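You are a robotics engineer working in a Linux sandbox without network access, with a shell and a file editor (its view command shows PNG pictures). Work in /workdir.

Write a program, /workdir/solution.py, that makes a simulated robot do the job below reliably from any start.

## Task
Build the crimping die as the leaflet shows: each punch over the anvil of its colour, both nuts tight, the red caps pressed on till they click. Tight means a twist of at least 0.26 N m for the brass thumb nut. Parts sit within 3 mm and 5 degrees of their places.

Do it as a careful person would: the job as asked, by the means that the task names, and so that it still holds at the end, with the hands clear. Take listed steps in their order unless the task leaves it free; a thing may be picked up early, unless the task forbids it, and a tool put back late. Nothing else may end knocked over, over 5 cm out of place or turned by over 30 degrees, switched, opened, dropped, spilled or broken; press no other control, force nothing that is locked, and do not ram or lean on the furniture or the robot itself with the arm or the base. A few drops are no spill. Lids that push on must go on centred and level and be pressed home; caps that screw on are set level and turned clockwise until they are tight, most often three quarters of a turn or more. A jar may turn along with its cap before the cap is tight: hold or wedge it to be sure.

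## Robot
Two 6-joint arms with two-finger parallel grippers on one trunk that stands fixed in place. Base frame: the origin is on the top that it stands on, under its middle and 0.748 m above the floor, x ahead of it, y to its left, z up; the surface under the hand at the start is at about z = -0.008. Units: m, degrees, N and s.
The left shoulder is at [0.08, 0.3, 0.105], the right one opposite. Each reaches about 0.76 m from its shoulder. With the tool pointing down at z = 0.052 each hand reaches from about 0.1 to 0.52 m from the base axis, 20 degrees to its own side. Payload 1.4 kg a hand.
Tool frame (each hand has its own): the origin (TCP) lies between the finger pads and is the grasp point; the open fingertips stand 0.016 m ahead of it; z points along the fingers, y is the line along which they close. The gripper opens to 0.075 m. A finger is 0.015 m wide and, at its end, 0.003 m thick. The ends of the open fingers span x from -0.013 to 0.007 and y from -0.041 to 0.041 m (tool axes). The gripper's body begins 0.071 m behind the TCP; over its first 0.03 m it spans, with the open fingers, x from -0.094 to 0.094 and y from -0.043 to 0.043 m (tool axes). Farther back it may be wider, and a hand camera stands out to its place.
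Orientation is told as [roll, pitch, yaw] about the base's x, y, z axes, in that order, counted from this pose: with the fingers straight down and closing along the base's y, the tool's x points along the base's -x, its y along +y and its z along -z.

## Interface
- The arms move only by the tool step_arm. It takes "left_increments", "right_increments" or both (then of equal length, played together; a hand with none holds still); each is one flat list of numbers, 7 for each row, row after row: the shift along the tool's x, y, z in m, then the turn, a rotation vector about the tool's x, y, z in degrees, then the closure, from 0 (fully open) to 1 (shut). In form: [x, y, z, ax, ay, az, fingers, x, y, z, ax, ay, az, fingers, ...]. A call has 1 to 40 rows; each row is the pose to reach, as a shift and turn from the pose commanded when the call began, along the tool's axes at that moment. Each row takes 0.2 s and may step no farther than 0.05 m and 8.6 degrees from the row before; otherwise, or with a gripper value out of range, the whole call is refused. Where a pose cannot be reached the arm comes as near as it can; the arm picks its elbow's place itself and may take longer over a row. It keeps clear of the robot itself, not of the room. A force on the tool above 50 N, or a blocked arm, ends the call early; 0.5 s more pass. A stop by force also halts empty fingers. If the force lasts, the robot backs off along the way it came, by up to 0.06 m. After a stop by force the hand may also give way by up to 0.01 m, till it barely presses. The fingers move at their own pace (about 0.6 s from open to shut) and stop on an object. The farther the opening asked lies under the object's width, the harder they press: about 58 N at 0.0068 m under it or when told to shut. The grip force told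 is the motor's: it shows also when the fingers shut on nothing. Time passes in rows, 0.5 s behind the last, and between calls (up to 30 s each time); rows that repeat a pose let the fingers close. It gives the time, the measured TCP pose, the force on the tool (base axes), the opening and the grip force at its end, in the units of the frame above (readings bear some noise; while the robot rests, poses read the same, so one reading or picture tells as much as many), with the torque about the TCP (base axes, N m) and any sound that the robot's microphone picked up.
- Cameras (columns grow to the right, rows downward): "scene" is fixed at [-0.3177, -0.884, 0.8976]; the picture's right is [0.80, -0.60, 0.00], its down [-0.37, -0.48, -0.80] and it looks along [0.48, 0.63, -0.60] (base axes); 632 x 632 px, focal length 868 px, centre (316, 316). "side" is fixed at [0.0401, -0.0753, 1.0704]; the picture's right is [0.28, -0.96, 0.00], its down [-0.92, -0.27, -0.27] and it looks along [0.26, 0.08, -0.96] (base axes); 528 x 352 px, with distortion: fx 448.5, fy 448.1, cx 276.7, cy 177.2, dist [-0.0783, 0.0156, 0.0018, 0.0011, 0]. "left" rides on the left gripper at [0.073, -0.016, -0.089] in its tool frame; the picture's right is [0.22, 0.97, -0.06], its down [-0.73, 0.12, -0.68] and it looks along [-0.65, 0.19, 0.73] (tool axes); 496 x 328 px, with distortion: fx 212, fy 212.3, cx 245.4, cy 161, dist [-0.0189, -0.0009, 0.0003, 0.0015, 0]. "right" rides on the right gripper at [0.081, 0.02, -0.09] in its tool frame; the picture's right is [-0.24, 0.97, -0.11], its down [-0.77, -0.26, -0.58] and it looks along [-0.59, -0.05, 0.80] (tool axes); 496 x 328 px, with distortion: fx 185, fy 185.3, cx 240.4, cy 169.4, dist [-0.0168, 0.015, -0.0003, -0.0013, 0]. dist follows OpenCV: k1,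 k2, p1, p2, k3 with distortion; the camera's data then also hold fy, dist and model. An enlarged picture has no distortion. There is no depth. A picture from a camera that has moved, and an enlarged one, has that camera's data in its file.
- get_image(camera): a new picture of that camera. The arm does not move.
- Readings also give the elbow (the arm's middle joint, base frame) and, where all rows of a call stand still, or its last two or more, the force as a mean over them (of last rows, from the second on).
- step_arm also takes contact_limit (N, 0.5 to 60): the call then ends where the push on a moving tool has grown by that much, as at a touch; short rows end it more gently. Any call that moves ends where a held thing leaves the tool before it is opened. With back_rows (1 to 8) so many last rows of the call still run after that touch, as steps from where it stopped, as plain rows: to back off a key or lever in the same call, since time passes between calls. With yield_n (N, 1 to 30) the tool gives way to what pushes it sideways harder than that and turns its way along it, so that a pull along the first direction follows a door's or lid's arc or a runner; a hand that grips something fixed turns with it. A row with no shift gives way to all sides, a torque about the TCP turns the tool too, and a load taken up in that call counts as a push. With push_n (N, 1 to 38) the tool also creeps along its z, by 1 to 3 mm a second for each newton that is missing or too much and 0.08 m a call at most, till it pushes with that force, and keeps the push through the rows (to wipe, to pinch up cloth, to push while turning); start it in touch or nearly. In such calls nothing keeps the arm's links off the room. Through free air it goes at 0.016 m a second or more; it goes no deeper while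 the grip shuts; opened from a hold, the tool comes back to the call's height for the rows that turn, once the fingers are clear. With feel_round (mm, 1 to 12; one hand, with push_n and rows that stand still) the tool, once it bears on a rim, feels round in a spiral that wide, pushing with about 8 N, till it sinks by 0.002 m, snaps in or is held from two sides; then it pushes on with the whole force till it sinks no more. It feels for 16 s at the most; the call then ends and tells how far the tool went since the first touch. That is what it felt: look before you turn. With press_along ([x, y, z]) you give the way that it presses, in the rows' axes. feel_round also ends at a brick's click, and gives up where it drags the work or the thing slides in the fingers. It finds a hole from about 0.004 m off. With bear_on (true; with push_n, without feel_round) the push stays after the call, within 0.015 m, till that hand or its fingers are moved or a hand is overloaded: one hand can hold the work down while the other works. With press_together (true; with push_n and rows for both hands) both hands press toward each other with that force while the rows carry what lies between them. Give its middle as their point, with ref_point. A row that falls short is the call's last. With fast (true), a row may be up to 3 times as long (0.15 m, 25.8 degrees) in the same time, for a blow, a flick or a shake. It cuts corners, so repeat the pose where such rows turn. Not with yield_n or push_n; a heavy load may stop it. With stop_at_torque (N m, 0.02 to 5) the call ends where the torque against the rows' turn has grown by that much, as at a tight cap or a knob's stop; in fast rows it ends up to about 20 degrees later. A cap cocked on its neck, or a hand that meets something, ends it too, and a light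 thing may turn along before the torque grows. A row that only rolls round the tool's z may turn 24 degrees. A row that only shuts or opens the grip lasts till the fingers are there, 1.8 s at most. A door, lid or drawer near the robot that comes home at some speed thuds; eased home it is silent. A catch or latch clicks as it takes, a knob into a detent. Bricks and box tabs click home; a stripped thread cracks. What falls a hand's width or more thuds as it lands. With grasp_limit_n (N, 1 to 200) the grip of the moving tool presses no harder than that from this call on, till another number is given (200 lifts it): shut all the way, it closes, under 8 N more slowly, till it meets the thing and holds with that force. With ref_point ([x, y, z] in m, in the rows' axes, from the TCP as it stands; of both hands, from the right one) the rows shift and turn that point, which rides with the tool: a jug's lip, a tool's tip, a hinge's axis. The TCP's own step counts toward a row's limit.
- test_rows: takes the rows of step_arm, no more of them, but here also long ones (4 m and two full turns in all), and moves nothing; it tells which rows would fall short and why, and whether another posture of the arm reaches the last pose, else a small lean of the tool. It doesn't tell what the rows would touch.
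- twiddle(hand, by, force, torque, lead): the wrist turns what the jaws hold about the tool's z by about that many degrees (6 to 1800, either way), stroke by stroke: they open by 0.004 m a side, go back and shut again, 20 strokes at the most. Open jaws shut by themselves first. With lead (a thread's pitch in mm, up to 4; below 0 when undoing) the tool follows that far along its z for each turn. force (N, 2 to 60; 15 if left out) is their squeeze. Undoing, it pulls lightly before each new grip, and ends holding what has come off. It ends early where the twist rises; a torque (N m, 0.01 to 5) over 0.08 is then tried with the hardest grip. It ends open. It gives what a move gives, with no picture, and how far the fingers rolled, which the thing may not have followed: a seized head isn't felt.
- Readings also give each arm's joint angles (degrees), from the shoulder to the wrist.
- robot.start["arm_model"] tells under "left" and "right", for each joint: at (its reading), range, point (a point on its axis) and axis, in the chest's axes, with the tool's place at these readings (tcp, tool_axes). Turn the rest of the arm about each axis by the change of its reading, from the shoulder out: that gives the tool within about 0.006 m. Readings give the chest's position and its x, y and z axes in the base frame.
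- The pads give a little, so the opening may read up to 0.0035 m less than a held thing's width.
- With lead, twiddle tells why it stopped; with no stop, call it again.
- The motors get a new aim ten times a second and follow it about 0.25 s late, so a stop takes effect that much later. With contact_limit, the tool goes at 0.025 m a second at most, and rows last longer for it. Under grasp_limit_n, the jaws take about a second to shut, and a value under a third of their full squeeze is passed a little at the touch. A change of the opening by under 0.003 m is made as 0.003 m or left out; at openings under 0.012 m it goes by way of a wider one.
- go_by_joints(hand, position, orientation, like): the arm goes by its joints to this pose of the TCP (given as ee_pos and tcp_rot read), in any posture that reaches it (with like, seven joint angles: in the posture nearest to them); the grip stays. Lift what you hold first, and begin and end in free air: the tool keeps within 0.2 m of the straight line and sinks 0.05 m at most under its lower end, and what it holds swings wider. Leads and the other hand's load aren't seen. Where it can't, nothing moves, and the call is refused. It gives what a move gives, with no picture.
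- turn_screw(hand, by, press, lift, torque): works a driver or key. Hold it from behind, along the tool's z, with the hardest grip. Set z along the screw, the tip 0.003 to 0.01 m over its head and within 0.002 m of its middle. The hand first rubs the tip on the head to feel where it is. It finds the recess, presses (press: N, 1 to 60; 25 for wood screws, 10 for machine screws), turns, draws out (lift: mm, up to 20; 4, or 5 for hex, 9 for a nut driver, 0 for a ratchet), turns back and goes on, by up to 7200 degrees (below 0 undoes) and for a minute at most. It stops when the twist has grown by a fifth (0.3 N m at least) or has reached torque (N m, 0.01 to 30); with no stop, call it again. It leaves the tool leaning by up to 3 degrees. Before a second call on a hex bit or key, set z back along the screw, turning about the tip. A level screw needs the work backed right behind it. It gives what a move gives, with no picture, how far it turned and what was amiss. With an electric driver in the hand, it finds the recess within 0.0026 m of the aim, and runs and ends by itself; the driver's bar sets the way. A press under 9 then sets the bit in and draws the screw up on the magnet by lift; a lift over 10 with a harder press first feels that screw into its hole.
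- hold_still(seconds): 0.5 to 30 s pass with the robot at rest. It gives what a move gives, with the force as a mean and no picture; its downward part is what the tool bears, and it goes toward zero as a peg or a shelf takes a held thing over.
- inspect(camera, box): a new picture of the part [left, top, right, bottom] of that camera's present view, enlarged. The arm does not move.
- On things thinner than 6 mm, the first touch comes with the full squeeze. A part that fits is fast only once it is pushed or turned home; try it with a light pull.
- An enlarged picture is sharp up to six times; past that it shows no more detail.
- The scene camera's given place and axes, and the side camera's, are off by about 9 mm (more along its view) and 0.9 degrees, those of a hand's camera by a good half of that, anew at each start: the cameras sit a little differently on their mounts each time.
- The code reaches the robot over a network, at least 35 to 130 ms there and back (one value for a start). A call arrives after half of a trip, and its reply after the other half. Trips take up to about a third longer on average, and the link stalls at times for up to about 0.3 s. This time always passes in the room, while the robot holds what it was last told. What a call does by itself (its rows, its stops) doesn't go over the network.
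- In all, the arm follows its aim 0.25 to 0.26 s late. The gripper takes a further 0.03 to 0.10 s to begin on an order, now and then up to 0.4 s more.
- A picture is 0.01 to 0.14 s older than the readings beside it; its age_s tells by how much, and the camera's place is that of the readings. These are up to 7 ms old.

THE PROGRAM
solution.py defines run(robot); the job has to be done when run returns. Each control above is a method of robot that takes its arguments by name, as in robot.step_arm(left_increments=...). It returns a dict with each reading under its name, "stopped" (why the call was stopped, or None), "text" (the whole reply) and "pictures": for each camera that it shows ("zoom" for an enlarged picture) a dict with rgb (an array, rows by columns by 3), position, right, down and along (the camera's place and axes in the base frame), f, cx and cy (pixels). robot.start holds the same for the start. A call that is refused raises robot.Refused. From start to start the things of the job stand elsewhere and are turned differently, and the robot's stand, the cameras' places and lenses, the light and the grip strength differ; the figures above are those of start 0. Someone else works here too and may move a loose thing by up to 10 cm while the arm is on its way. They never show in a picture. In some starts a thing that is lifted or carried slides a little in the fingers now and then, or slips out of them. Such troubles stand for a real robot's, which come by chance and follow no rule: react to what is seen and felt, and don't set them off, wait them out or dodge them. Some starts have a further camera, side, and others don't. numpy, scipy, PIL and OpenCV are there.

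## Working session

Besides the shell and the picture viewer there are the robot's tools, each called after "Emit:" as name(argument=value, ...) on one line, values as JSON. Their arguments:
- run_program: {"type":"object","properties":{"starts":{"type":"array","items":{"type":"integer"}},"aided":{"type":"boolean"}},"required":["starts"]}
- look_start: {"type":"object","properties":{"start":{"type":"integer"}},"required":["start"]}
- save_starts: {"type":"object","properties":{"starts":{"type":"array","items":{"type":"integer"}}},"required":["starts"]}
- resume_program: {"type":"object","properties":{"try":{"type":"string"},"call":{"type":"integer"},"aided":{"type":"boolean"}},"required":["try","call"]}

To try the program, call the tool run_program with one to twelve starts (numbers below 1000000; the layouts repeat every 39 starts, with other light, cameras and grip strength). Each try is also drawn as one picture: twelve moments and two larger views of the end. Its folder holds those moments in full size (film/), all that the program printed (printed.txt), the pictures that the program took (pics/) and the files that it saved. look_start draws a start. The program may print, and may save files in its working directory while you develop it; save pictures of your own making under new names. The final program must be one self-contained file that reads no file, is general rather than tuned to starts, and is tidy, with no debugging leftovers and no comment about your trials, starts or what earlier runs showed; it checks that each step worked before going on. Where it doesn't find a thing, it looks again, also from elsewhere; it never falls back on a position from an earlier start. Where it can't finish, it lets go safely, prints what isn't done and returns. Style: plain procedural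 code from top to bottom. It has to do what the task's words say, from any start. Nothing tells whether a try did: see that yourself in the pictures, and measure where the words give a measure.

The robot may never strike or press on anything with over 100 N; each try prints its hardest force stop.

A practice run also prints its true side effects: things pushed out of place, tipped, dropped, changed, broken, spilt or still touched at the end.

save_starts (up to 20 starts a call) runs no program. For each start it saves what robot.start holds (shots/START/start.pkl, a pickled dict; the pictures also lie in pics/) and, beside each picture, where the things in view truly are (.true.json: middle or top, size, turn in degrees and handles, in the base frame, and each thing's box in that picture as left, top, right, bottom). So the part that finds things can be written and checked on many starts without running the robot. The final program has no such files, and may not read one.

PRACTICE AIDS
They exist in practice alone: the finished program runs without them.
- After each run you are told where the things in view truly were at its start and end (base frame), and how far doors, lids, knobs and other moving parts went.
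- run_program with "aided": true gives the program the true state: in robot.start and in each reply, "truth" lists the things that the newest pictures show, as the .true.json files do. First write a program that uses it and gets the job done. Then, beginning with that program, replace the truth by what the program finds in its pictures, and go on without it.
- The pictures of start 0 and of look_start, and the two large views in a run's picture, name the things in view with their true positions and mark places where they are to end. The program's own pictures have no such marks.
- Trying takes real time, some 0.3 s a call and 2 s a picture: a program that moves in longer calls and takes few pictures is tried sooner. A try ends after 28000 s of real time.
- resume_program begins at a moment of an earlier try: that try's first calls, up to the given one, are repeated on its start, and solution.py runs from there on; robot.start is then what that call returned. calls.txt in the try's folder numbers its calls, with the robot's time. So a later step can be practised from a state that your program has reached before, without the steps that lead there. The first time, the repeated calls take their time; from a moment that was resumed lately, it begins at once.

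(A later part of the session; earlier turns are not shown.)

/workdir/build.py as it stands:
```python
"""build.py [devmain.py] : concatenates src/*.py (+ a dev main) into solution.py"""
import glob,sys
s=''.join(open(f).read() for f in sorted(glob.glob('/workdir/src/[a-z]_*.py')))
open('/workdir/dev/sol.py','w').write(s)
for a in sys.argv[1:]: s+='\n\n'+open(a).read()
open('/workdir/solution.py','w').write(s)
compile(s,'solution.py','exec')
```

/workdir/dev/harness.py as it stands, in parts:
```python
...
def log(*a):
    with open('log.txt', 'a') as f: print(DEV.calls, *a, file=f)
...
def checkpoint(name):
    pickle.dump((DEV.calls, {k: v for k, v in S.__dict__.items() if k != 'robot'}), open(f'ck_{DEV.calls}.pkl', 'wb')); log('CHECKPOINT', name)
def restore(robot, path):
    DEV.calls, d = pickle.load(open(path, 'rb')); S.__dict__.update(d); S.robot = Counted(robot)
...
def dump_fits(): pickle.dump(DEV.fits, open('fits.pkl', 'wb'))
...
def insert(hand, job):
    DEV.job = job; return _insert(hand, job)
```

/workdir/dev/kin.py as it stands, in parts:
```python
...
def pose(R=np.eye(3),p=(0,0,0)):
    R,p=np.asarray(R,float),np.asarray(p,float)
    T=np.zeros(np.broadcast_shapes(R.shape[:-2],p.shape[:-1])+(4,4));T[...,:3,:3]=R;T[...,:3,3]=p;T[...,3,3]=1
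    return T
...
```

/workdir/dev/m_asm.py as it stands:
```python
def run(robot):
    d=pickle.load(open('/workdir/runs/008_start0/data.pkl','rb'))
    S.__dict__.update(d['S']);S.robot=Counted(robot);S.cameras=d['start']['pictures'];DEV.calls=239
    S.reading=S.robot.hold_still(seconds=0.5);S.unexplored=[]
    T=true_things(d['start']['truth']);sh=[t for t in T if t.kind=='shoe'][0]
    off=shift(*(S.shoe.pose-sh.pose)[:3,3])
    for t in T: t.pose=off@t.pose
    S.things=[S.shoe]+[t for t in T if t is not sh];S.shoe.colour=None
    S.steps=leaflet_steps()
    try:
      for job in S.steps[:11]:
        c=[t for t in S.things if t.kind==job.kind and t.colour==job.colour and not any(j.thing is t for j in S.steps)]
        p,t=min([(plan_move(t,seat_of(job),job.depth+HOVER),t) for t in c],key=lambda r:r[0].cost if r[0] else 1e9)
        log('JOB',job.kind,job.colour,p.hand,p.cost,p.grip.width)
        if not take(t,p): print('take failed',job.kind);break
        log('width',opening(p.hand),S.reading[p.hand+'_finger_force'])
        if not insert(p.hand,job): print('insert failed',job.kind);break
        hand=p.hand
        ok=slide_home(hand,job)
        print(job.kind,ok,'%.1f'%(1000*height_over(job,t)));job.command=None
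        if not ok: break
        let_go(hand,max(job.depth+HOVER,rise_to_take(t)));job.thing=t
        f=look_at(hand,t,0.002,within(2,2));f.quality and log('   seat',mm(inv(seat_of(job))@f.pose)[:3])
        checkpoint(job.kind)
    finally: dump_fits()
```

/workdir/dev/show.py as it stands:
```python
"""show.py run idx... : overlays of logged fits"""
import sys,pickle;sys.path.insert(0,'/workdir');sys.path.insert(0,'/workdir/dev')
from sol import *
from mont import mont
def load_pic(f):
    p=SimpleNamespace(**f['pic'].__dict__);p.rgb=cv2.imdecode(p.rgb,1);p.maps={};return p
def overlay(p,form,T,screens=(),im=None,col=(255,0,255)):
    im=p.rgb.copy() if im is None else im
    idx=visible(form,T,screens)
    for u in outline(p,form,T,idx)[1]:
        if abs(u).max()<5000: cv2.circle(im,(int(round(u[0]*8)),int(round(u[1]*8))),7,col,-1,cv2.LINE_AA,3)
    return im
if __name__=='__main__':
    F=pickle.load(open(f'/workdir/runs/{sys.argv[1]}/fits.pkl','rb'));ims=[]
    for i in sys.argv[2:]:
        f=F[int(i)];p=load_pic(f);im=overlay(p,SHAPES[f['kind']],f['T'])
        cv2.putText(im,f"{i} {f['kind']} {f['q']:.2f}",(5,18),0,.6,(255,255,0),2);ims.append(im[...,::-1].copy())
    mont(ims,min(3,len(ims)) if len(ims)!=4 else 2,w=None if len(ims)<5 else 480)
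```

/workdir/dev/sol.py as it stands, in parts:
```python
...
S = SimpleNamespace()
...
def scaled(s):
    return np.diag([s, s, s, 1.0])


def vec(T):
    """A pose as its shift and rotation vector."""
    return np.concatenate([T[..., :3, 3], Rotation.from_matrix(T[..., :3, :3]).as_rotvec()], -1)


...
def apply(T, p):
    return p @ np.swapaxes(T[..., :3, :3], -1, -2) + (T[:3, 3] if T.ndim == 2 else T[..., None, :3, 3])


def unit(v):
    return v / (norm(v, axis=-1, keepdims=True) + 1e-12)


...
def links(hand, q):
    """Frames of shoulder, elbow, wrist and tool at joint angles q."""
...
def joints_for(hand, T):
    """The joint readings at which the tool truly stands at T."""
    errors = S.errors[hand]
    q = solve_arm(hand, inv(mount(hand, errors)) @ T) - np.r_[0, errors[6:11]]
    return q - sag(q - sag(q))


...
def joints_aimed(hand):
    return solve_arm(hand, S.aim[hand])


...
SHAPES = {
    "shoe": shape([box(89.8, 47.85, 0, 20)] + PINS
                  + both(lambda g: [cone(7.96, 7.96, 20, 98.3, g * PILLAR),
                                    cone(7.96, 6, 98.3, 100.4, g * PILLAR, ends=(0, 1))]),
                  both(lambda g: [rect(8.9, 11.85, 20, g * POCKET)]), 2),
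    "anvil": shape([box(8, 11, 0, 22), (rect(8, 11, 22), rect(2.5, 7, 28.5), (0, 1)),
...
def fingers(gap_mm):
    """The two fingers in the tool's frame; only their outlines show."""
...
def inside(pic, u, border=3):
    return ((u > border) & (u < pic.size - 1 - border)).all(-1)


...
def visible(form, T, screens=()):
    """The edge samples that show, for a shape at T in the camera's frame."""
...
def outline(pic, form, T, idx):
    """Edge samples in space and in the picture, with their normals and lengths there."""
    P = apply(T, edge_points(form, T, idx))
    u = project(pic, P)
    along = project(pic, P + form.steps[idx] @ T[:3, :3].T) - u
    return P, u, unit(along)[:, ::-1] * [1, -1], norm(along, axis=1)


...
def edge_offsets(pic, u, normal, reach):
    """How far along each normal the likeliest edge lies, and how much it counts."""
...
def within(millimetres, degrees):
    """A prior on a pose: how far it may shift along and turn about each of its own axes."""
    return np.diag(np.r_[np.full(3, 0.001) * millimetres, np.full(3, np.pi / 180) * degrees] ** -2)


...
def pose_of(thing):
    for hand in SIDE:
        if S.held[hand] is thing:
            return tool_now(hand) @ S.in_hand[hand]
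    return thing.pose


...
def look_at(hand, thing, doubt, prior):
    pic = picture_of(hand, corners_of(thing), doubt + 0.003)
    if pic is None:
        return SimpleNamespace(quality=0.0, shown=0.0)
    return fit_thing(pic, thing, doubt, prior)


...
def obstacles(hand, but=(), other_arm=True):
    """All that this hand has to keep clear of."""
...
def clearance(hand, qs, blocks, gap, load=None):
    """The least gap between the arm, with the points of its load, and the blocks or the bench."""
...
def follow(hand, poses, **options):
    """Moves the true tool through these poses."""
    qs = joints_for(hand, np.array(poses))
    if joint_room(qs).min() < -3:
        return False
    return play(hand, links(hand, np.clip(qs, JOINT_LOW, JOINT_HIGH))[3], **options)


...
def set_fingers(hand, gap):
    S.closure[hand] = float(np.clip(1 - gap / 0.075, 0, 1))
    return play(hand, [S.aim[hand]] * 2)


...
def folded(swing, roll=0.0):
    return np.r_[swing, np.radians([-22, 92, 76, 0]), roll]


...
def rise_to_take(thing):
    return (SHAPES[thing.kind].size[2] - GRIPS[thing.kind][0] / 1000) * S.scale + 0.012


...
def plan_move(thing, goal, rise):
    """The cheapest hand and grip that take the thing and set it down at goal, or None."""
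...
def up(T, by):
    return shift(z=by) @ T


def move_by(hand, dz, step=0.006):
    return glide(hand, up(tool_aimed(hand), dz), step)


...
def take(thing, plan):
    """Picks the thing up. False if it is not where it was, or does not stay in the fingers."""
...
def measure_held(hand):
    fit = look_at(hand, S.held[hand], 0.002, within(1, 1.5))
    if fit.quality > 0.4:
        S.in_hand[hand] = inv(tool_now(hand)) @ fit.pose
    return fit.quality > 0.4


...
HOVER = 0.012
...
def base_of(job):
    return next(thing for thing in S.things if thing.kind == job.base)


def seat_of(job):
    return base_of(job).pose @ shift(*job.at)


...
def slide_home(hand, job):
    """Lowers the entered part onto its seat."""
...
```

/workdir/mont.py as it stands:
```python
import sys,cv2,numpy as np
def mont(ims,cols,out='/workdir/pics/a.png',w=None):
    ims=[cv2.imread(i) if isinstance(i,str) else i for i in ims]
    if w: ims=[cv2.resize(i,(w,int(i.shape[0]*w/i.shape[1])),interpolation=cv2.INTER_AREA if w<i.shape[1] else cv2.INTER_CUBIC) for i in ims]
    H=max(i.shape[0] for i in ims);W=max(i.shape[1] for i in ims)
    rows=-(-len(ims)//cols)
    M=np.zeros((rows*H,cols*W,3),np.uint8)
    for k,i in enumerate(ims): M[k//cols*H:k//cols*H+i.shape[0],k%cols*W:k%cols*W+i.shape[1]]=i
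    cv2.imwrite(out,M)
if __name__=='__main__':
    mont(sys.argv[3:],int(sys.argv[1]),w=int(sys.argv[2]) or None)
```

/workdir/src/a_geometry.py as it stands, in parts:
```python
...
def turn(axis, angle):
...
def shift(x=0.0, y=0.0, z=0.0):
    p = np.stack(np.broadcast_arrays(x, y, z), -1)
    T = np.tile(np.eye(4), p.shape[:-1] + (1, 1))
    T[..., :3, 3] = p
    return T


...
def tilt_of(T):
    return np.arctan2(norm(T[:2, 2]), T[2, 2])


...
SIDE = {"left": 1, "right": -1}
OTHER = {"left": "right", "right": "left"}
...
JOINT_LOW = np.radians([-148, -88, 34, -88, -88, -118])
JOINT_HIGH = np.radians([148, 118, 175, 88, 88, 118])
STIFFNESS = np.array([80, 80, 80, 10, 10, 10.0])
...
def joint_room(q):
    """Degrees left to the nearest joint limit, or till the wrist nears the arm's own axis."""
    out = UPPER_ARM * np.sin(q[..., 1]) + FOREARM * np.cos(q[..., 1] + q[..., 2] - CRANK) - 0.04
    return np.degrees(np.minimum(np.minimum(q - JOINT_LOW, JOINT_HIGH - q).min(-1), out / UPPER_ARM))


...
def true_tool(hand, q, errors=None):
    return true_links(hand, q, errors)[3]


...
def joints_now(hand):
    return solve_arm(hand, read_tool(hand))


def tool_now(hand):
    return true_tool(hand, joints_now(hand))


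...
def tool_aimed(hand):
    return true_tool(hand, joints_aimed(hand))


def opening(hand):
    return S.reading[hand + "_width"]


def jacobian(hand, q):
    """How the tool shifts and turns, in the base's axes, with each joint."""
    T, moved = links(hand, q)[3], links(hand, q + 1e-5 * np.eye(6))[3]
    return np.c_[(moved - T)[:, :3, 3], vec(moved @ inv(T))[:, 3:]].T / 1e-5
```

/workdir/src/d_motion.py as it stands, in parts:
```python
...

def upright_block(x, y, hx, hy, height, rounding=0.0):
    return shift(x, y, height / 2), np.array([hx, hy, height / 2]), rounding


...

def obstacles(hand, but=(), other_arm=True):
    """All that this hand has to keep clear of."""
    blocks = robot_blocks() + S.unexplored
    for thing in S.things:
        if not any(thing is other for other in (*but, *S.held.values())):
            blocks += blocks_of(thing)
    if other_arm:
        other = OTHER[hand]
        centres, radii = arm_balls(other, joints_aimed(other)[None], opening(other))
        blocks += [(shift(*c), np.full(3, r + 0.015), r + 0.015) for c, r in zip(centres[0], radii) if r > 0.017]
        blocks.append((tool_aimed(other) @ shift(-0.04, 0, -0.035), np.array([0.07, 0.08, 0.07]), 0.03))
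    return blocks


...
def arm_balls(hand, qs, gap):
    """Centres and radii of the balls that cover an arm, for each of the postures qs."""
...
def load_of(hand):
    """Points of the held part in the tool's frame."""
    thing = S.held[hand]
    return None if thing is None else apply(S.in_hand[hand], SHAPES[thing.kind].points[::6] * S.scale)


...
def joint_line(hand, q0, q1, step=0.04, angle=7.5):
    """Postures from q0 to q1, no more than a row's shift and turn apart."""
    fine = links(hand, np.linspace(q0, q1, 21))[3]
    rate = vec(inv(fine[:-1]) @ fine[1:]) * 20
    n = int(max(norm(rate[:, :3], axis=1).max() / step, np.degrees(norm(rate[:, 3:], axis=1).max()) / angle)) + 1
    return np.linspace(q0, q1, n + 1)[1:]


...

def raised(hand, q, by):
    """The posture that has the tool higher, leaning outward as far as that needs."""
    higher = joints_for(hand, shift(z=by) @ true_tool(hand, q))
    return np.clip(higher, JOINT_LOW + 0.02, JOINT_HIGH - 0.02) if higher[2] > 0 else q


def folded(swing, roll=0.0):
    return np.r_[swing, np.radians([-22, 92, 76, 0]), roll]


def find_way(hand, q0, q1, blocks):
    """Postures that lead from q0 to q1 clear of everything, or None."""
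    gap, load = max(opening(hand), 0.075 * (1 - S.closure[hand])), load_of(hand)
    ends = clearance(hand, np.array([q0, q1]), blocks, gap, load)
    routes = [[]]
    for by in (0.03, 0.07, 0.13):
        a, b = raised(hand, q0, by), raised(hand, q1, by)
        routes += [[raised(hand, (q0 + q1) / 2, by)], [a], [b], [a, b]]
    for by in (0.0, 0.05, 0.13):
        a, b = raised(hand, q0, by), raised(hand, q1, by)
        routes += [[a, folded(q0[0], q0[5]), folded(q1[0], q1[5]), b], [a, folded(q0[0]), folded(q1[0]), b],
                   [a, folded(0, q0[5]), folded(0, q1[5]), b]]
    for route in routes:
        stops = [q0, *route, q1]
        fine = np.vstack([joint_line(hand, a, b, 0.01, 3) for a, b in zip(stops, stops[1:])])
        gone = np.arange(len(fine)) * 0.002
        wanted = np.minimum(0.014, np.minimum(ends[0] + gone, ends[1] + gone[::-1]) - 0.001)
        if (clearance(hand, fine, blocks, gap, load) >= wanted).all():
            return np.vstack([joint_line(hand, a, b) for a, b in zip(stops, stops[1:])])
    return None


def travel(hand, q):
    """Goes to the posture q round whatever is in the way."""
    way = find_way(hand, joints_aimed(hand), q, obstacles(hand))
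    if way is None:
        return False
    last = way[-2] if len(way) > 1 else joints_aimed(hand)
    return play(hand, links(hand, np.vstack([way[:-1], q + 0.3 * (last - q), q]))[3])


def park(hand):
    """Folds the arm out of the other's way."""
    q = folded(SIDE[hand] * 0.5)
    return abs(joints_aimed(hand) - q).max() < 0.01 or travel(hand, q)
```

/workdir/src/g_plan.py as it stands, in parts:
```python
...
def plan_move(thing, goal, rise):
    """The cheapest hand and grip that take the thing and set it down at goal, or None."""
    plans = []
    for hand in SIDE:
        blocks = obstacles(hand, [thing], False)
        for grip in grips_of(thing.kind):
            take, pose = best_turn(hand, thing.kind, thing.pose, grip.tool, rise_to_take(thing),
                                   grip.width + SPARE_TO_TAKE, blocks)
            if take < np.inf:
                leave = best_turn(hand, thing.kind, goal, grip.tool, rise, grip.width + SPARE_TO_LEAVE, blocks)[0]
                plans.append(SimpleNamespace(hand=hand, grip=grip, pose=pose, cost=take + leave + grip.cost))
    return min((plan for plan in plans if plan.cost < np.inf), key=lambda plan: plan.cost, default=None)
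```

```bash
cd /workdir/dev && cat > offl.py <<'E'
import sys,pickle,glob;sys.path[:0]=['/workdir','/workdir/dev']
from sol import *
from show import load_pic,overlay
from mont import mont
np.set_printoptions(suppress=True,precision=2,linewidth=170)
def mm(T):
    v = vec(T); return np.r_[v[:3] * 1000, np.degrees(v[3:])]
def fits(run): return pickle.load(open(f'/workdir/runs/{run}/fits.pkl','rb'))
def state(run,n=None):
    f=f'/workdir/runs/{run}/ck_{n}.pkl' if n else max(glob.glob(f'/workdir/runs/{run}/ck_*.pkl'),key=lambda s:int(s.split('_')[-1][:-4]))
    S.__dict__.update(pickle.load(open(f,'rb'))[1])
def screens(f):
    sc=[(fingers(round(f['pic'].gap*2000)/2),inv(f['lens']),0.0008)]
    c=apply(f['T'],SHAPES[f['kind']].middle)
    for k,P in f['others']:
        T=inv(f['eye'])@P@scaled(f['scale']);a=apply(T,SHAPES[k].middle)
        if norm(unit(a)-unit(c))<SHAPES[k].radius/norm(a)+SHAPES[f['kind']].radius/norm(c): sc.append((SHAPES[k],T,0.0006))
    return sc
def resid_pic(f,k=2,gain=15):
    p=load_pic(f);form=SHAPES[f['kind']];idx=visible(form,f['T'],screens(f));P,u,n,l=outline(p,form,f['T'],idx);o,w=edge_offsets(p,u,n,2.5)
    im=cv2.resize(p.rgb,None,fx=k,fy=k,interpolation=cv2.INTER_CUBIC)[...,::-1].copy()
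    for a,b,c,d in zip(u,n,o,w):
        if inside(p,a): A=(a+.5)*k-.5;cv2.line(im,tuple(A.round().astype(int).tolist()),tuple((A+b*c*gain).round().astype(int).tolist()),(255,0,255) if d>.5 else (0,255,255),1)
    return im
E
cat > t11.py <<'E'
from offl import *
F=fits('018_start0')
mont([resid_pic(F[i],1.5) for i in (3,9,15,16)],2)
state('018_start0')
job=S.steps[6];t=[t for t in S.things if t.kind=='spring' and t is not S.steps[5].thing][0]
p=plan_move(t,seat_of(job),job.depth+HOVER)
S.aim['left']=links('left',folded(.5))[3]
q=joints_for('right',up(p.pose@p.grip.tool,rise_to_take(t)));print(np.degrees(q),clearance('right',np.array([joints_aimed('right'),q]),obstacles('right'),.04))
E
python3 t11.py
```

```text
[69.21 51.74 47.24 77.64  0.54 58.5 ] [0.03 0.01]
```

View /workdir/pics/a.png

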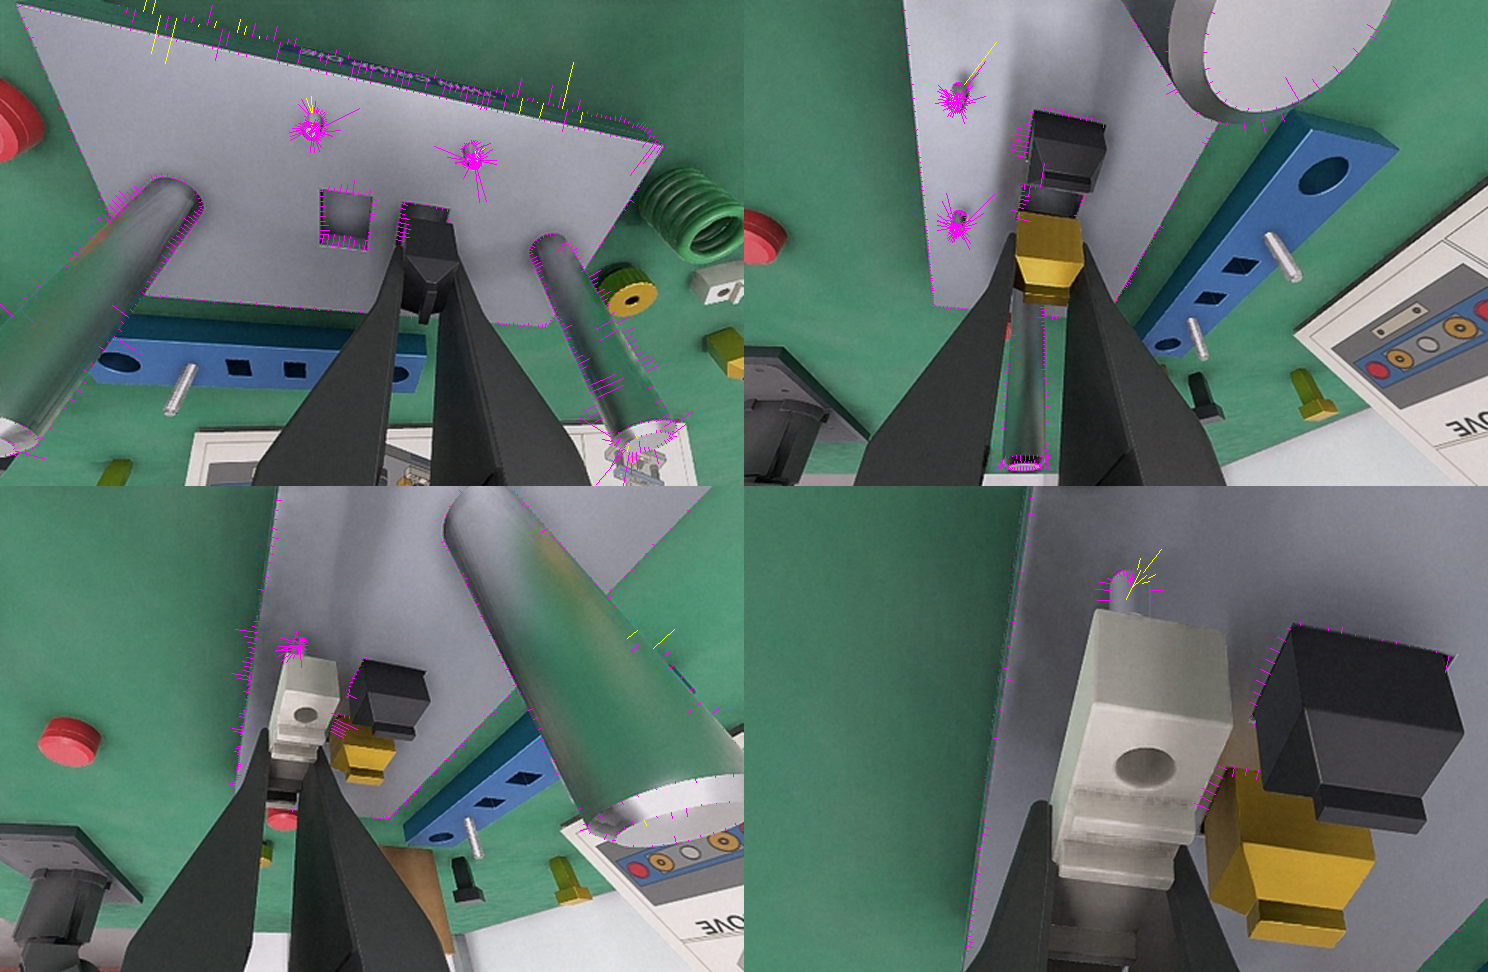

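```bash
cd /workdir && python3 - <<'E'
p='src/d_motion.py';s=open(p).read()
a=s.index("def raised(");b=s.index("def travel(")
s=s[:a]+'''def raised(hand, q, by):
    """The posture that has the tool higher, leaning outward as far as that needs."""
    higher = joints_for(hand, shift(z=by) @ true_tool(hand, q))
    if higher[2] < JOINT_LOW[2]:
        higher = q - [0, by / 0.45, 0, 0, 0, 0]
    return np.clip(higher, JOINT_LOW + 0.02, JOINT_HIGH - 0.02)


def folded(swing, roll=0.0):
    return np.r_[swing, np.radians([-22, 92, 76, 0]), roll]


def find_way(hand, q0, q1, blocks):
    """Postures that lead from q0 to q1 clear of everything, or None. Ways are grown from both ends till two meet."""
    gap, load = max(opening(hand), 0.075 * (1 - S.closure[hand])), load_of(hand)
    ends = np.array([q0, q1])
    room_at_ends = clearance(hand, ends, blocks, gap, load)

    def free(a, b):
        fine = joint_line(hand, a, b, 0.01, 3)
        from_ends = norm(fine[:, None] - ends, axis=2) * 0.04
        wanted = np.minimum(0.014, (room_at_ends + from_ends).min(1) - 0.001)
        return all((clearance(hand, fine[part], blocks, gap, load) >= wanted[part]).all()
                   for part in (np.s_[::-6], np.s_[:]))

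    def length(stops):
        return sum(len(joint_line(hand, a, b, 0.01, 3)) + 1 for a, b in zip(stops, stops[1:]))

    trees, tried = [[[q0]], [[q1]]], set()
    for n in range(-1, 40):
        for tree, q in zip(trees, ends) if n >= 0 else ():
            way = tree[-1] if n < 6 else tree[S.random.integers(len(tree))]
            if n < 6:
                new = ([raised(hand, q, by) for by in (0.025, 0.05, 0.09, 0.14)] + [folded(q[0], q[5]), folded(0)])[n]
            else:
                new = way[-1] + S.random.normal(0, 0.5, 6) * S.random.uniform(0.1, 1) * [1, 0.6, 0.6, 0.6, 0.3, 1]
            if joint_room(new) > 0 and free(way[-1], new):
                tree.append([q, new] if free(q, new) else way + [new])
        routes = {(i, j): a + b[::-1] for i, a in enumerate(trees[0]) for j, b in enumerate(trees[1])}
        for i, j in sorted(set(routes) - tried, key=lambda key: length(routes[key]))[:12]:
            stops = routes[i, j]
            if free(trees[0][i][-1], trees[1][j][-1]):
                return np.vstack([joint_line(hand, a, b) for a, b in zip(stops, stops[1:])])
        tried = set(routes)
    return None


'''+s[b:]
s=s.replace('''def obstacles(hand, but=(), other_arm=True):
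    """All that this hand has to keep clear of."""''','''def obstacles(hand, but=(), parked=False):
    """All that this hand has to keep clear of, with the other arm as it stands or parked."""''')
s=s.replace('''    if other_arm:
        other = OTHER[hand]
        centres, radii = arm_balls(other, joints_aimed(other)[None], opening(other))
        blocks += [(shift(*c), np.full(3, r + 0.015), r + 0.015) for c, r in zip(centres[0], radii) if r > 0.017]
        blocks.append((tool_aimed(other) @ shift(-0.04, 0, -0.035), np.array([0.07, 0.08, 0.07]), 0.03))
    return blocks''','''    other = OTHER[hand]
    q = folded(SIDE[other] * PARKED) if parked else joints_aimed(other)
    centres, radii = arm_balls(other, q[None], opening(other))
    blocks += [(shift(*c), np.full(3, r + 0.015), r + 0.015) for c, r in zip(centres[0], radii) if r > 0.017]
    return blocks + [(true_tool(other, q) @ shift(-0.04, 0, -0.035), np.array([0.07, 0.08, 0.07]), 0.03)]''')
s=s.replace("folded(SIDE[hand] * 0.5)","folded(SIDE[hand] * PARKED)").replace("def upright_block","PARKED = 0.8\n\n\ndef upright_block",1)
open(p,'w').write(s)
p='src/g_plan.py';s=open(p).read()
s=s.replace("obstacles(hand, [thing], False)","obstacles(hand, [thing], parked=True)");open(p,'w').write(s)
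p='dev/m_asm.py';s=open(p).read()
a=s.index("    d=pickle");b=s.index("    try:")
s=s[:a]+"    restore(robot,'/workdir/runs/018_start0/ck_383.pkl')\n"+s[b:]
s=s.replace("S.steps[:11]:","S.steps[6:11]:")
open('dev/m_asm2.py','w').write(s)
E
python3 build.py dev/harness.py dev/m_asm2.py; sed -n '381,384p' runs/018_start0/calls.txt
```

```text
381 342.1 s step_arm
382 344.3 s step_arm
383 344.4 s inspect
384 348.1 s step_arm
```

Emit:
resume_program(try="018_start0", call=383)

```text
start 0: the program ran to its end; ended at 480 s after 110 calls; force stops 0; side effects: die stand was pushed out of place; picture: runs/019_start0/film.png
truly, at the start (base frame, m): die shoe middle [0.282, -0.013, 0.043], turned -95.0 degrees; black anvil middle [0.314, 0.403, 0.008], turned -134.0 degrees; black punch middle [0.437, -0.226, 0.013], turned 137.0 degrees; gold anvil middle [0.374, 0.22, 0.008], turned -53.0 degrees; gold punch middle [0.535, -0.215, 0.013], turned -7.0 degrees; white terminal guide middle [0.308, 0.192, 0.001], turned -68.0 degrees; stop collar middle [0.141, 0.14, 0.001], turned 162.0 degrees; green die spring middle [0.238, 0.181, 0.009], turned 164.0 degrees; stop collar middle [0.177, 0.069, 0.001], turned -36.0 degrees; green die spring middle [0.27, 0.114, 0.009], turned 8.0 degrees; blue punch plate middle [0.383, -0.074, 0.013], turned 84.0 degrees; clamp bridge middle [0.371, -0.415, 0.006], turned -62.0 degrees; brass thumb nut middle [0.321, 0.114, 0.001], turned -58.0 degrees; red pillar cap middle [0.144, -0.069, -0.001], turned 71.0 degrees; brass thumb nut middle [0.242, -0.207, 0.001], turned -78.0 degrees; red pillar cap middle [0.259, -0.137, -0.001], turned 137.0 degrees
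truly, at the end (base frame, m): die shoe middle [0.282, -0.013, 0.043], turned -95.0 degrees; black anvil middle [0.283, 0.001, 0.02], turned -95.0 degrees; black punch middle [0.28, -0.028, 0.072], turned -95.0 degrees; gold anvil middle [0.282, -0.027, 0.02], turned -96.0 degrees; gold punch middle [0.283, 0.002, 0.072], turned 86.0 degrees; white terminal guide middle [0.248, -0.01, 0.022], turned -95.0 degrees; stop collar middle [0.289, 0.057, 0.022], turned 86.0 degrees; green die spring middle [0.289, 0.056, 0.048], turned 142.0 degrees; stop collar middle [0.276, -0.083, 0.022], turned 6.0 degrees; green die spring middle [0.276, -0.082, 0.048], turned -67.0 degrees; blue punch plate middle [0.282, -0.013, 0.087], turned 85.0 degrees; clamp bridge middle [0.281, -0.013, 0.096], turned 85.0 degrees; brass thumb nut middle [0.321, 0.114, 0.001], turned -58.0 degrees; red pillar cap middle [0.144, -0.069, -0.001], turned 71.0 degrees; brass thumb nut middle [0.242, -0.207, 0.001], turned -78.0 degrees; red pillar cap middle [0.259, -0.137, -0.001], turned 137.0 degrees
spring True 1.4
plate True 0.5
punch True 0.6
punch True 1.0
bridge True -0.8
```

```bash
cd /workdir && cat runs/019_start0/log.txt | cut -c1-150 | sed 's/  */ /g' | tail -120
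```

```text
383 JOB spring None right 0.5814815587471253 0.027636865449647843
387 fit#0 spring q 0.82 shown 0.54 [-0.92 -0.87 1.21 -0.3 0.11 -0.13]
393 fit#1 spring held q 0.63 shown 0.22 [ 0.36 -0.01 0.48 0.19 -0.7 -0.08]
394 width 0.0266 57.9
396 fit#2 spring held q 0.77 shown 0.73 [ 0.15 0.12 -0.47 0.55 0.36 0.13]
397 fit#3 shoe q 0.85 shown 0.52 [-0.71 -0.13 0.52 0.08 0.05 0.28]
398 fit#4 shoe q 0.94 shown 0.12 [ 0.21 -0.19 0.3 -0.04 -0.03 0.03]
399 at [ 1.29 0.64 67.34] lag -1.3 [1.8, 1.6, 0.0]
400 at [ 1.02 0.84 68.11] lag -0.9 [0.8, 0.9, -0.2]
401 at [-0.35 0.82 60.76] lag 0.4 [0.2, 0.4, 1.0]
402 at [-0.32 -0.27 41.66] lag 1.3 [0.6, 0.4, -0.3]
403 at [-0.2 0.35 22.21] lag 1.8 [0.2, -0.3, 0.5]
404 at [0.03 0.25 1.38] lag 1.0 [-0.7, 0.3, -0.4]
407 fit#5 spring q 0.84 shown 0.77 [-1.15 -1.18 -0.39 -0.07 -0.22 -0.22]
407 seat [1.62 0.7 0.98]
407 CHECKPOINT spring
407 JOB plate None right 1.188883659336663 0.04094350436984866
409 fit#6 plate q 0.96 shown 1.00 [-1.94 0.24 -0.72 0.07 -0.31 -0.23]
415 fit#7 plate held q 0.88 shown 0.88 [ 0.94 0.08 0.5 0.1 0.03 -0.06]
416 width 0.0407 58.2
418 fit#8 plate held q 0.87 shown 0.87 [ 0.05 0.2 0.42 -0.92 0.34 -0.05]
419 fit#9 shoe q 1.00 shown 0.17 [ 0.26 0.08 0.25 0.04 0.03 -0.12]
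420 fit#10 shoe q 1.00 shown 0.11 [-0. 0.07 0.09 0.01 -0.03 0.02]
421 at [ 1.76 -0.47 32.4 ] lag -6.1 [4.0, 5.2, -0.3]
422 at [ 0.77 -1.26 34.05] lag -5.0 [-2.3, -3.3, -2.7]
423 at [ 0.37 0.27 27.61] lag -2.4 [1.8, 2.4, 0.1]
424 at [ 0.37 0.5 26.2 ] lag -3.8 [-0.4, 0.4, -1.4]
425 at [0.29 0.48 5.58] lag -4.5 [0.7, 2.1, -1.6]
426 at [0.41 0.81 0.49] lag -2.0 [1.7, 3.5, 1.5]
429 fit#11 plate q 0.93 shown 0.91 [-1.17 -0.26 -0.77 -0.19 0.66 -0.08]
429 seat [ 1.57 1.07 -0.28]
429 CHECKPOINT plate
429 JOB punch black right 1.7501050239951894 0.02251892740341676
431 fit#12 punch q 0.69 shown 1.00 [ 0.88 -2.79 0.64 -0.04 0.13 -0.66]
437 fit#13 punch held q 0.72 shown 0.77 [-2.13 0.56 -0.05 0.22 1.36 0.08]
438 width 0.0216 57.7
440 fit#14 punch held q 0.70 shown 0.76 [-1.47 0.19 0.07 0.29 2.44 -0.24]
441 fit#15 shoe q 0.98 shown 0.40 [-0.83 -0.06 0.72 0.06 0.1 0.05]
441 fit#16 plate q 0.87 shown 0.69 [-0.11 1.09 0.04 -0.15 0.13 0.1 ]
442 fit#17 plate q 0.73 shown 0.28 [ 0.06 -0.13 -0.08 -0.18 -0.02 0.04]
443 at [ 0.46 -0.9 36.32] lag -1.6 [-0.8, 0.2, -0.1]
444 at [-0.41 -0.47 35.41] lag -2.1 [3.9, 5.2, 1.8]
445 at [ 0.4 -0.94 30.72] lag 1.6 [1.6, 2.0, 1.4]
446 at [-0.37 0.48 27.69] lag -1.4 [0.8, 0.2, 0.6]
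447 at [-0.86 0.49 9.22] lag 0.1 [2.3, 2.6, 2.8]
448 at [-0.3 -0.08 0.57] lag 2.7 [2.3, 1.7, 4.3]
451 fit#18 punch q 0.87 shown 0.50 [-2.19 -0.38 -0.3 0.43 2.16 -0.31]
451 seat [-2.49 -0.45 0.27]
451 CHECKPOINT punch
451 JOB punch gold right 2.039123430643145 0.02251892740341676
453 fit#19 punch q 0.86 shown 1.00 [-0.82 -4.29 1.12 -0.19 -0.2 -1.02]
459 fit#20 punch held q 0.86 shown 0.79 [-0.7 -0.4 0.03 -0.01 -0.22 -0.35]
460 width 0.0212 57.9
462 fit#21 punch held q 0.86 shown 0.79 [ 0.05 0.13 -0.05 0.24 -0.22 -0.61]
463 fit#22 shoe q 0.99 shown 0.27 [-0.03 -0.08 0.57 0.07 0.01 0.05]
463 fit#23 plate q 0.93 shown 0.52 [ 0.2 0.33 -0.01 -0.1 0.08 0.04]
464 fit#24 plate q 0.75 shown 0.18 [ 0.17 -0.07 -0.27 0.07 0.06 0.02]
465 at [-0.28 0.97 34.84] lag -3.3 [1.2, 1.8, 0.0]
466 at [ 0.19 0.31 37.76] lag -1.0 [0.1, -2.1, -1.3]
467 at [ 0.24 0.1 28.22] lag -1.0 [2.7, 3.3, 1.5]
468 at [-0.53 -0.55 6.95] lag -2.3 [2.0, 2.2, 1.8]
469 at [-0.23 -0.49 1.04] lag 0.8 [1.5, 3.3, 3.4]
472 fit#25 punch q 0.93 shown 0.49 [-0.36 0.33 -0.89 1.29 -0.09 0.41]
472 seat [-0.59 -0.16 0.15]
472 CHECKPOINT punch
472 JOB bridge None right 1.7260155430839652 0.02866045305889406
474 fit#26 bridge q 0.65 shown 1.00 [ 1.42 -5.12 1.38 0.09 -0.6 -0.51]
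480 fit#27 bridge held q 0.61 shown 0.73 [-0.06 0.38 -0.32 0.12 -0.35 0.21]
481 width 0.0281 58.1
483 fit#28 bridge held q 0.63 shown 0.73 [-0.23 0.21 0.23 0.51 0.29 -0.17]
484 fit#29 shoe q 0.99 shown 0.29 [ 0.39 0.96 1. 0.1 0.17 -0.14]
484 fit#30 plate q 0.98 shown 0.31 [-0.15 0.04 0.22 -0.07 0.1 -0.11]
485 fit#31 plate q 0.94 shown 0.14 [ 0.02 0.02 0.08 -0. 0. 0.04]
486 at [ 0.08 -0.4 30.2 ] lag -7.0 [2.2, 1.1, -2.0]
487 at [-0.58 -0.17 32.19] lag -5.3 [3.8, 5.0, 0.4]
488 at [ 0.63 0.22 22.16] lag -6.0 [1.6, 1.2, -1.3]
489 at [ 0.35 -0.4 1.51] lag -6.7 [1.0, 2.8, -1.7]
490 at [ 0.19 -0.2 -0.78] lag -5.5 [1.1, 0.5, 0.0]
493 fit#32 bridge q 0.73 shown 0.79 [ 0.91 -0.3 -1.59 -1.99 -0.9 0.36]
493 seat [ 1.1 -0.49 -2.37]
493 CHECKPOINT bridge
```

```bash
cd /workdir && cat > dev/m_nut.py <<'E'
def run(robot):
    restore(robot,'/workdir/runs/019_start0/ck_493.pkl')
    try:
      for job in S.steps[11:12]:
        c=[t for t in S.things if t.kind==job.kind and t.colour==job.colour and not any(j.thing is t for j in S.steps)]
        p,t=min([(plan_move(t,seat_of(job),job.depth+HOVER),t) for t in c],key=lambda r:r[0].cost if r[0] else 1e9)
        log('JOB',job.kind,job.colour,p.hand,p.cost,p.grip.width,np.degrees(tilt_of(p.grip.tool)))
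        if not take(t,p): print('take failed',job.kind);break
        hand=p.hand
        print(insert(p.hand,job));checkpoint('nut entered')
        print(slide_home(hand,job))
        look_at(hand,base_of(job),0,within(1,1));measure_held(hand)
        log(np.degrees(joints_now(hand)))
        for k in range(2):
            S.reading=S.robot.twiddle(hand=hand,by=720,force=15,torque=0.35,lead=1.0)
            log(mm(inv(seat_of(job))@pose_of(t)),np.degrees(joints_now(hand)),S.reading['time_s'],S.reading['stopped'],[x for x in S.robot.get_image(camera=hand)['truth'] if 'nut' in x['name']])
    finally: dump_fits()
E
python3 build.py dev/harness.py dev/m_nut.py
```

```text
(no output)
```

Emit:
resume_program(try="019_start0", call=493, aided=true)

```text
start 0: the program ran to its end; ended at 637 s after 25 calls; force stops 0; side effects: die stand was pushed out of place; the hand isn't clear of die plate; picture: runs/020_start0/film.png
truly, at the start (base frame, m): die shoe middle [0.282, -0.013, 0.043], turned -95.0 degrees; black anvil middle [0.314, 0.403, 0.008], turned -134.0 degrees; black punch middle [0.437, -0.226, 0.013], turned 137.0 degrees; gold anvil middle [0.374, 0.22, 0.008], turned -53.0 degrees; gold punch middle [0.535, -0.215, 0.013], turned -7.0 degrees; white terminal guide middle [0.308, 0.192, 0.001], turned -68.0 degrees; stop collar middle [0.141, 0.14, 0.001], turned 162.0 degrees; green die spring middle [0.238, 0.181, 0.009], turned 164.0 degrees; stop collar middle [0.177, 0.069, 0.001], turned -36.0 degrees; green die spring middle [0.27, 0.114, 0.009], turned 8.0 degrees; blue punch plate middle [0.383, -0.074, 0.013], turned 84.0 degrees; clamp bridge middle [0.371, -0.415, 0.006], turned -62.0 degrees; brass thumb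 nut middle [0.321, 0.114, 0.001], turned -58.0 degrees; red pillar cap middle [0.144, -0.069, -0.001], turned 71.0 degrees; brass thumb nut middle [0.242, -0.207, 0.001], turned -78.0 degrees; red pillar cap middle [0.259, -0.137, -0.001], turned 137.0 degrees
truly, at the end (base frame, m): die shoe middle [0.282, -0.013, 0.043], turned -95.0 degrees; black anvil middle [0.283, 0.001, 0.02], turned -95.0 degrees; black punch middle [0.281, -0.028, 0.072], turned -95.0 degrees; gold anvil middle [0.282, -0.027, 0.02], turned -96.0 degrees; gold punch middle [0.284, 0.002, 0.072], turned 85.0 degrees; white terminal guide middle [0.248, -0.01, 0.022], turned -95.0 degrees; stop collar middle [0.289, 0.057, 0.022], turned 86.0 degrees; green die spring middle [0.289, 0.056, 0.048], turned 142.0 degrees; stop collar middle [0.276, -0.083, 0.022], turned 6.0 degrees; green die spring middle [0.275, -0.082, 0.048], turned -67.0 degrees; blue punch plate middle [0.283, -0.013, 0.087], turned 85.0 degrees; clamp bridge middle [0.283, -0.013, 0.096], turned 86.0 degrees; brass thumb nut middle [0.321, 0.114, 0.001], turned -58.0 degrees; red pillar cap middle [0.144, -0.069, -0.001], turned 71.0 degrees; brass thumb nut middle [0.28, -0.05, 0.114], turned -150.0 degrees; red pillar cap middle [0.259, -0.137, -0.001], turned 137.0 degrees
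True
False
```

```bash
cd /workdir && cat runs/020_start0/log.txt | cut -c1-900 | sed 's/  */ /g' | tail -60
```

```text
493 JOB nut None right 1.5783463149957924 0.024566102621909194 180.0
495 fit#0 nut q 0.63 shown 1.00 [-2.34 0.18 0.23 0.04 -0.13 -1.95]
501 fit#1 nut held q 0.61 shown 0.68 [ 1.52 -0.25 -0.82 -0.07 -1.41 -0.06]
504 fit#2 nut held q 0.61 shown 0.66 [ 0.68 -0.29 -0.61 -0.5 -0.61 0.22]
505 fit#3 shoe q 0.91 shown 0.43 [ 0.03 -0.35 0.37 0.11 0.05 0.11]
505 fit#4 plate q 0.89 shown 0.47 [ 0.25 0.12 0.02 -0.03 0.1 0.06]
506 fit#5 plate q 0.96 shown 0.11 [-0. -0.06 0.01 0.04 -0.02 0.04]
507 at [ 0.71 -0.22 15.77] lag 1.2 [0.4, 0.9, -0.3]
508 at [ 0.15 0.5 12.42] lag 0.5 [1.5, 1.5, 1.4]
509 at [ 0.88 -1.35 2.97] lag -0.3 [1.4, 0.8, 1.2]
509 CHECKPOINT nut entered
510 at [ 1.39 -1.1 2.75] lag 4.4 [1.9, 2.3, 5.5]
511 at [ 1.36 -1.04 2.62] lag 7.3 [0.3, 3.3, 6.2]
512 at [ 1.4 -1.13 2.41] lag 10.0 [2.7, 4.6, 8.4]
513 fit#6 plate q 0.90 shown 0.40 [-0.08 -0.5 -1.07 0.01 0.19 -0.24]
514 fit#7 nut held q 0.63 shown 0.66 [ 0.19 0.07 0.06 0.12 -1.24 0.19]
514 [54.8 20.14 80.24 77.07 -0.87 29.19]
515 TEXT twiddle fingers rolled: 133.0 | strokes: 5
516 [ -5.45 -3.43 -0.74 -5.55 2.89 -158.29] [ 42.73 8.15 95.94 74.56 0.65 -117.55] 561.4 None [{'name': 'brass thumb nut', 'centre': [0.321, 0.114, 0.001], 'size': [0.026, 0.026, 0.018], 'yaw': -58.0, 'tilt': 0, 'foot_top_z': [-0.008, 0.01]}, {'name': 'brass thumb nut', 'centre': [0.279, -0.049, 0.114], 'size': [0.026, 0.026, 0.018], 'yaw': -149.0, 'tilt': 0, 'foot_top_z': [0.105, 0.124]}]
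517 TEXT twiddle fingers rolled: 3.0 | strokes: 3
518 [ -8.14 -4.86 -12.66 -5.34 5.13 -159.62] [ 41.61 8.95 97.86 72.98 1.7 -117.8 ] 637.3 None [{'name': 'brass thumb nut', 'centre': [0.321, 0.114, 0.001], 'size': [0.026, 0.026, 0.018], 'yaw': -58.0, 'tilt': 0, 'foot_top_z': [-0.008, 0.01]}, {'name': 'brass thumb nut', 'centre': [0.28, -0.05, 0.114], 'size': [0.026, 0.026, 0.018], 'yaw': -150.0, 'tilt': 0, 'foot_top_z': [0.105, 0.124]}]
```

```bash
cd /workdir/dev && python3 - <<'E'
from offl import *
A=fits('019_start0');B=fits('020_start0')
L=[A[26],A[27],A[32],B[0],B[1],B[5],B[7],A[13],A[19]]
mont([overlay(load_pic(f),SHAPES[f['kind']],f['T'],screens(f))[...,::-1].copy() for f in L],3)
E
ls ../runs/020_start0/pics | tail -4
```

```text
565_right.json
565_right.png
568_right.json
568_right.png
```

View /workdir/pics/a.png

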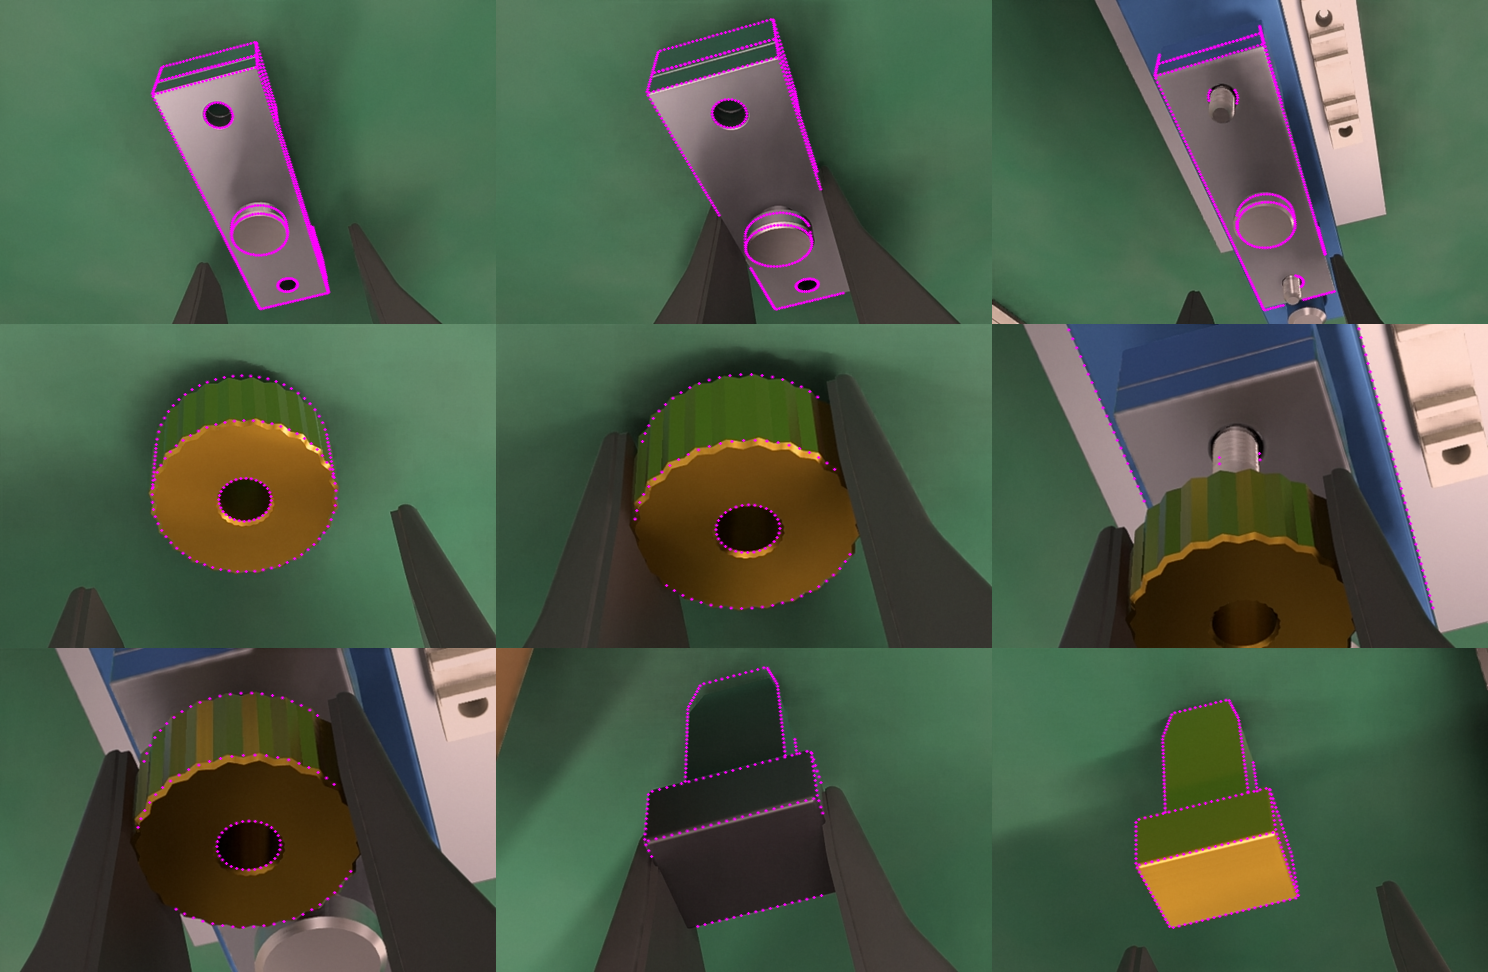

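```bash
cd /workdir && cat > dev/m_nut.py <<'E'
def run(robot):
    restore(robot,'/workdir/runs/020_start0/ck_509.pkl')
    job=S.steps[11];hand='right';t=S.held[hand];seat=seat_of(job)
    def rep(a):
        q=joints_now(hand);W=np.linalg.solve(jacobian(hand,q).T,STIFFNESS*(q-joints_aimed(hand)))
        n=[x for x in S.robot.get_image(camera=hand)['truth'] if 'nut' in x['name'] and x['centre'][2]>.05][0]
        log(a,mm(inv(seat)@tool_now(hand)@S.in_hand[hand]).round(1),'q5 %.0f'%np.degrees(q[5]),W[2:].round(2),S.reading[hand+'_ft_torque'][2],n['yaw'],n['foot_top_z'],n['tilt'],S.reading[hand+'_width'])
    def spin(deg):
        n=int(abs(deg)/7.5)+1;c=shift(*tool_aimed(hand)[:3,3])
        follow(hand,c@turn(2,np.radians(deg)*np.arange(1,n+1)/n)@inv(c)@tool_aimed(hand))
    move_by(hand,-0.003);rep('start')
    for k in range(4):
        for i in range(4):
            spin(-30);rep('turn')
            if abs(S.reading[hand+'_ft_torque'][2])>0.45: return
        set_fingers(hand,0.033);spin(120);set_fingers(hand,0);move_by(hand,-0.0005);rep('regrip')
E
python3 build.py dev/harness.py dev/m_nut.py
```

```text
(no output)
```

Emit:
resume_program(try="020_start0", call=509, aided=true)

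```text
start 0: the program ran to its end; ended at 554 s after 54 calls; force stops 0; side effects: die stand was pushed out of place; die nut1 is still touched; picture: runs/021_start0/film.png
truly, at the start (base frame, m): die shoe middle [0.282, -0.013, 0.043], turned -95.0 degrees; black anvil middle [0.314, 0.403, 0.008], turned -134.0 degrees; black punch middle [0.437, -0.226, 0.013], turned 137.0 degrees; gold anvil middle [0.374, 0.22, 0.008], turned -53.0 degrees; gold punch middle [0.535, -0.215, 0.013], turned -7.0 degrees; white terminal guide middle [0.308, 0.192, 0.001], turned -68.0 degrees; stop collar middle [0.141, 0.14, 0.001], turned 162.0 degrees; green die spring middle [0.238, 0.181, 0.009], turned 164.0 degrees; stop collar middle [0.177, 0.069, 0.001], turned -36.0 degrees; green die spring middle [0.27, 0.114, 0.009], turned 8.0 degrees; blue punch plate middle [0.383, -0.074, 0.013], turned 84.0 degrees; clamp bridge middle [0.371, -0.415, 0.006], turned -62.0 degrees; brass thumb nut middle [0.321, 0.114, 0.001], turned -58.0 degrees; red pillar cap middle [0.144, -0.069, -0.001], turned 71.0 degrees; brass thumb nut middle [0.242, -0.207, 0.001], turned -78.0 degrees; red pillar cap middle [0.259, -0.137, -0.001], turned 137.0 degrees
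truly, at the end (base frame, m): die shoe middle [0.282, -0.013, 0.043], turned -95.0 degrees; white terminal guide middle [0.248, -0.01, 0.022], turned -95.0 degrees; stop collar middle [0.276, -0.083, 0.022], turned 6.0 degrees; green die spring middle [0.276, -0.083, 0.048], turned -67.0 degrees; blue punch plate middle [0.282, -0.013, 0.087], turned 84.0 degrees; clamp bridge middle [0.282, -0.013, 0.096], turned 84.0 degrees; brass thumb nut middle [0.321, 0.114, 0.001], turned -58.0 degrees; red pillar cap middle [0.144, -0.069, -0.001], turned 71.0 degrees; brass thumb nut middle [0.279, -0.049, 0.113], turned -136.0 degrees; red pillar cap middle [0.259, -0.137, -0.001], turned 137.0 degrees; wooden punch block middle [0.381, -0.157, 0.011], turned -97.0 degrees; leaflet middle [0.595, 0.052, 0.122], turned -87.0 degrees
```

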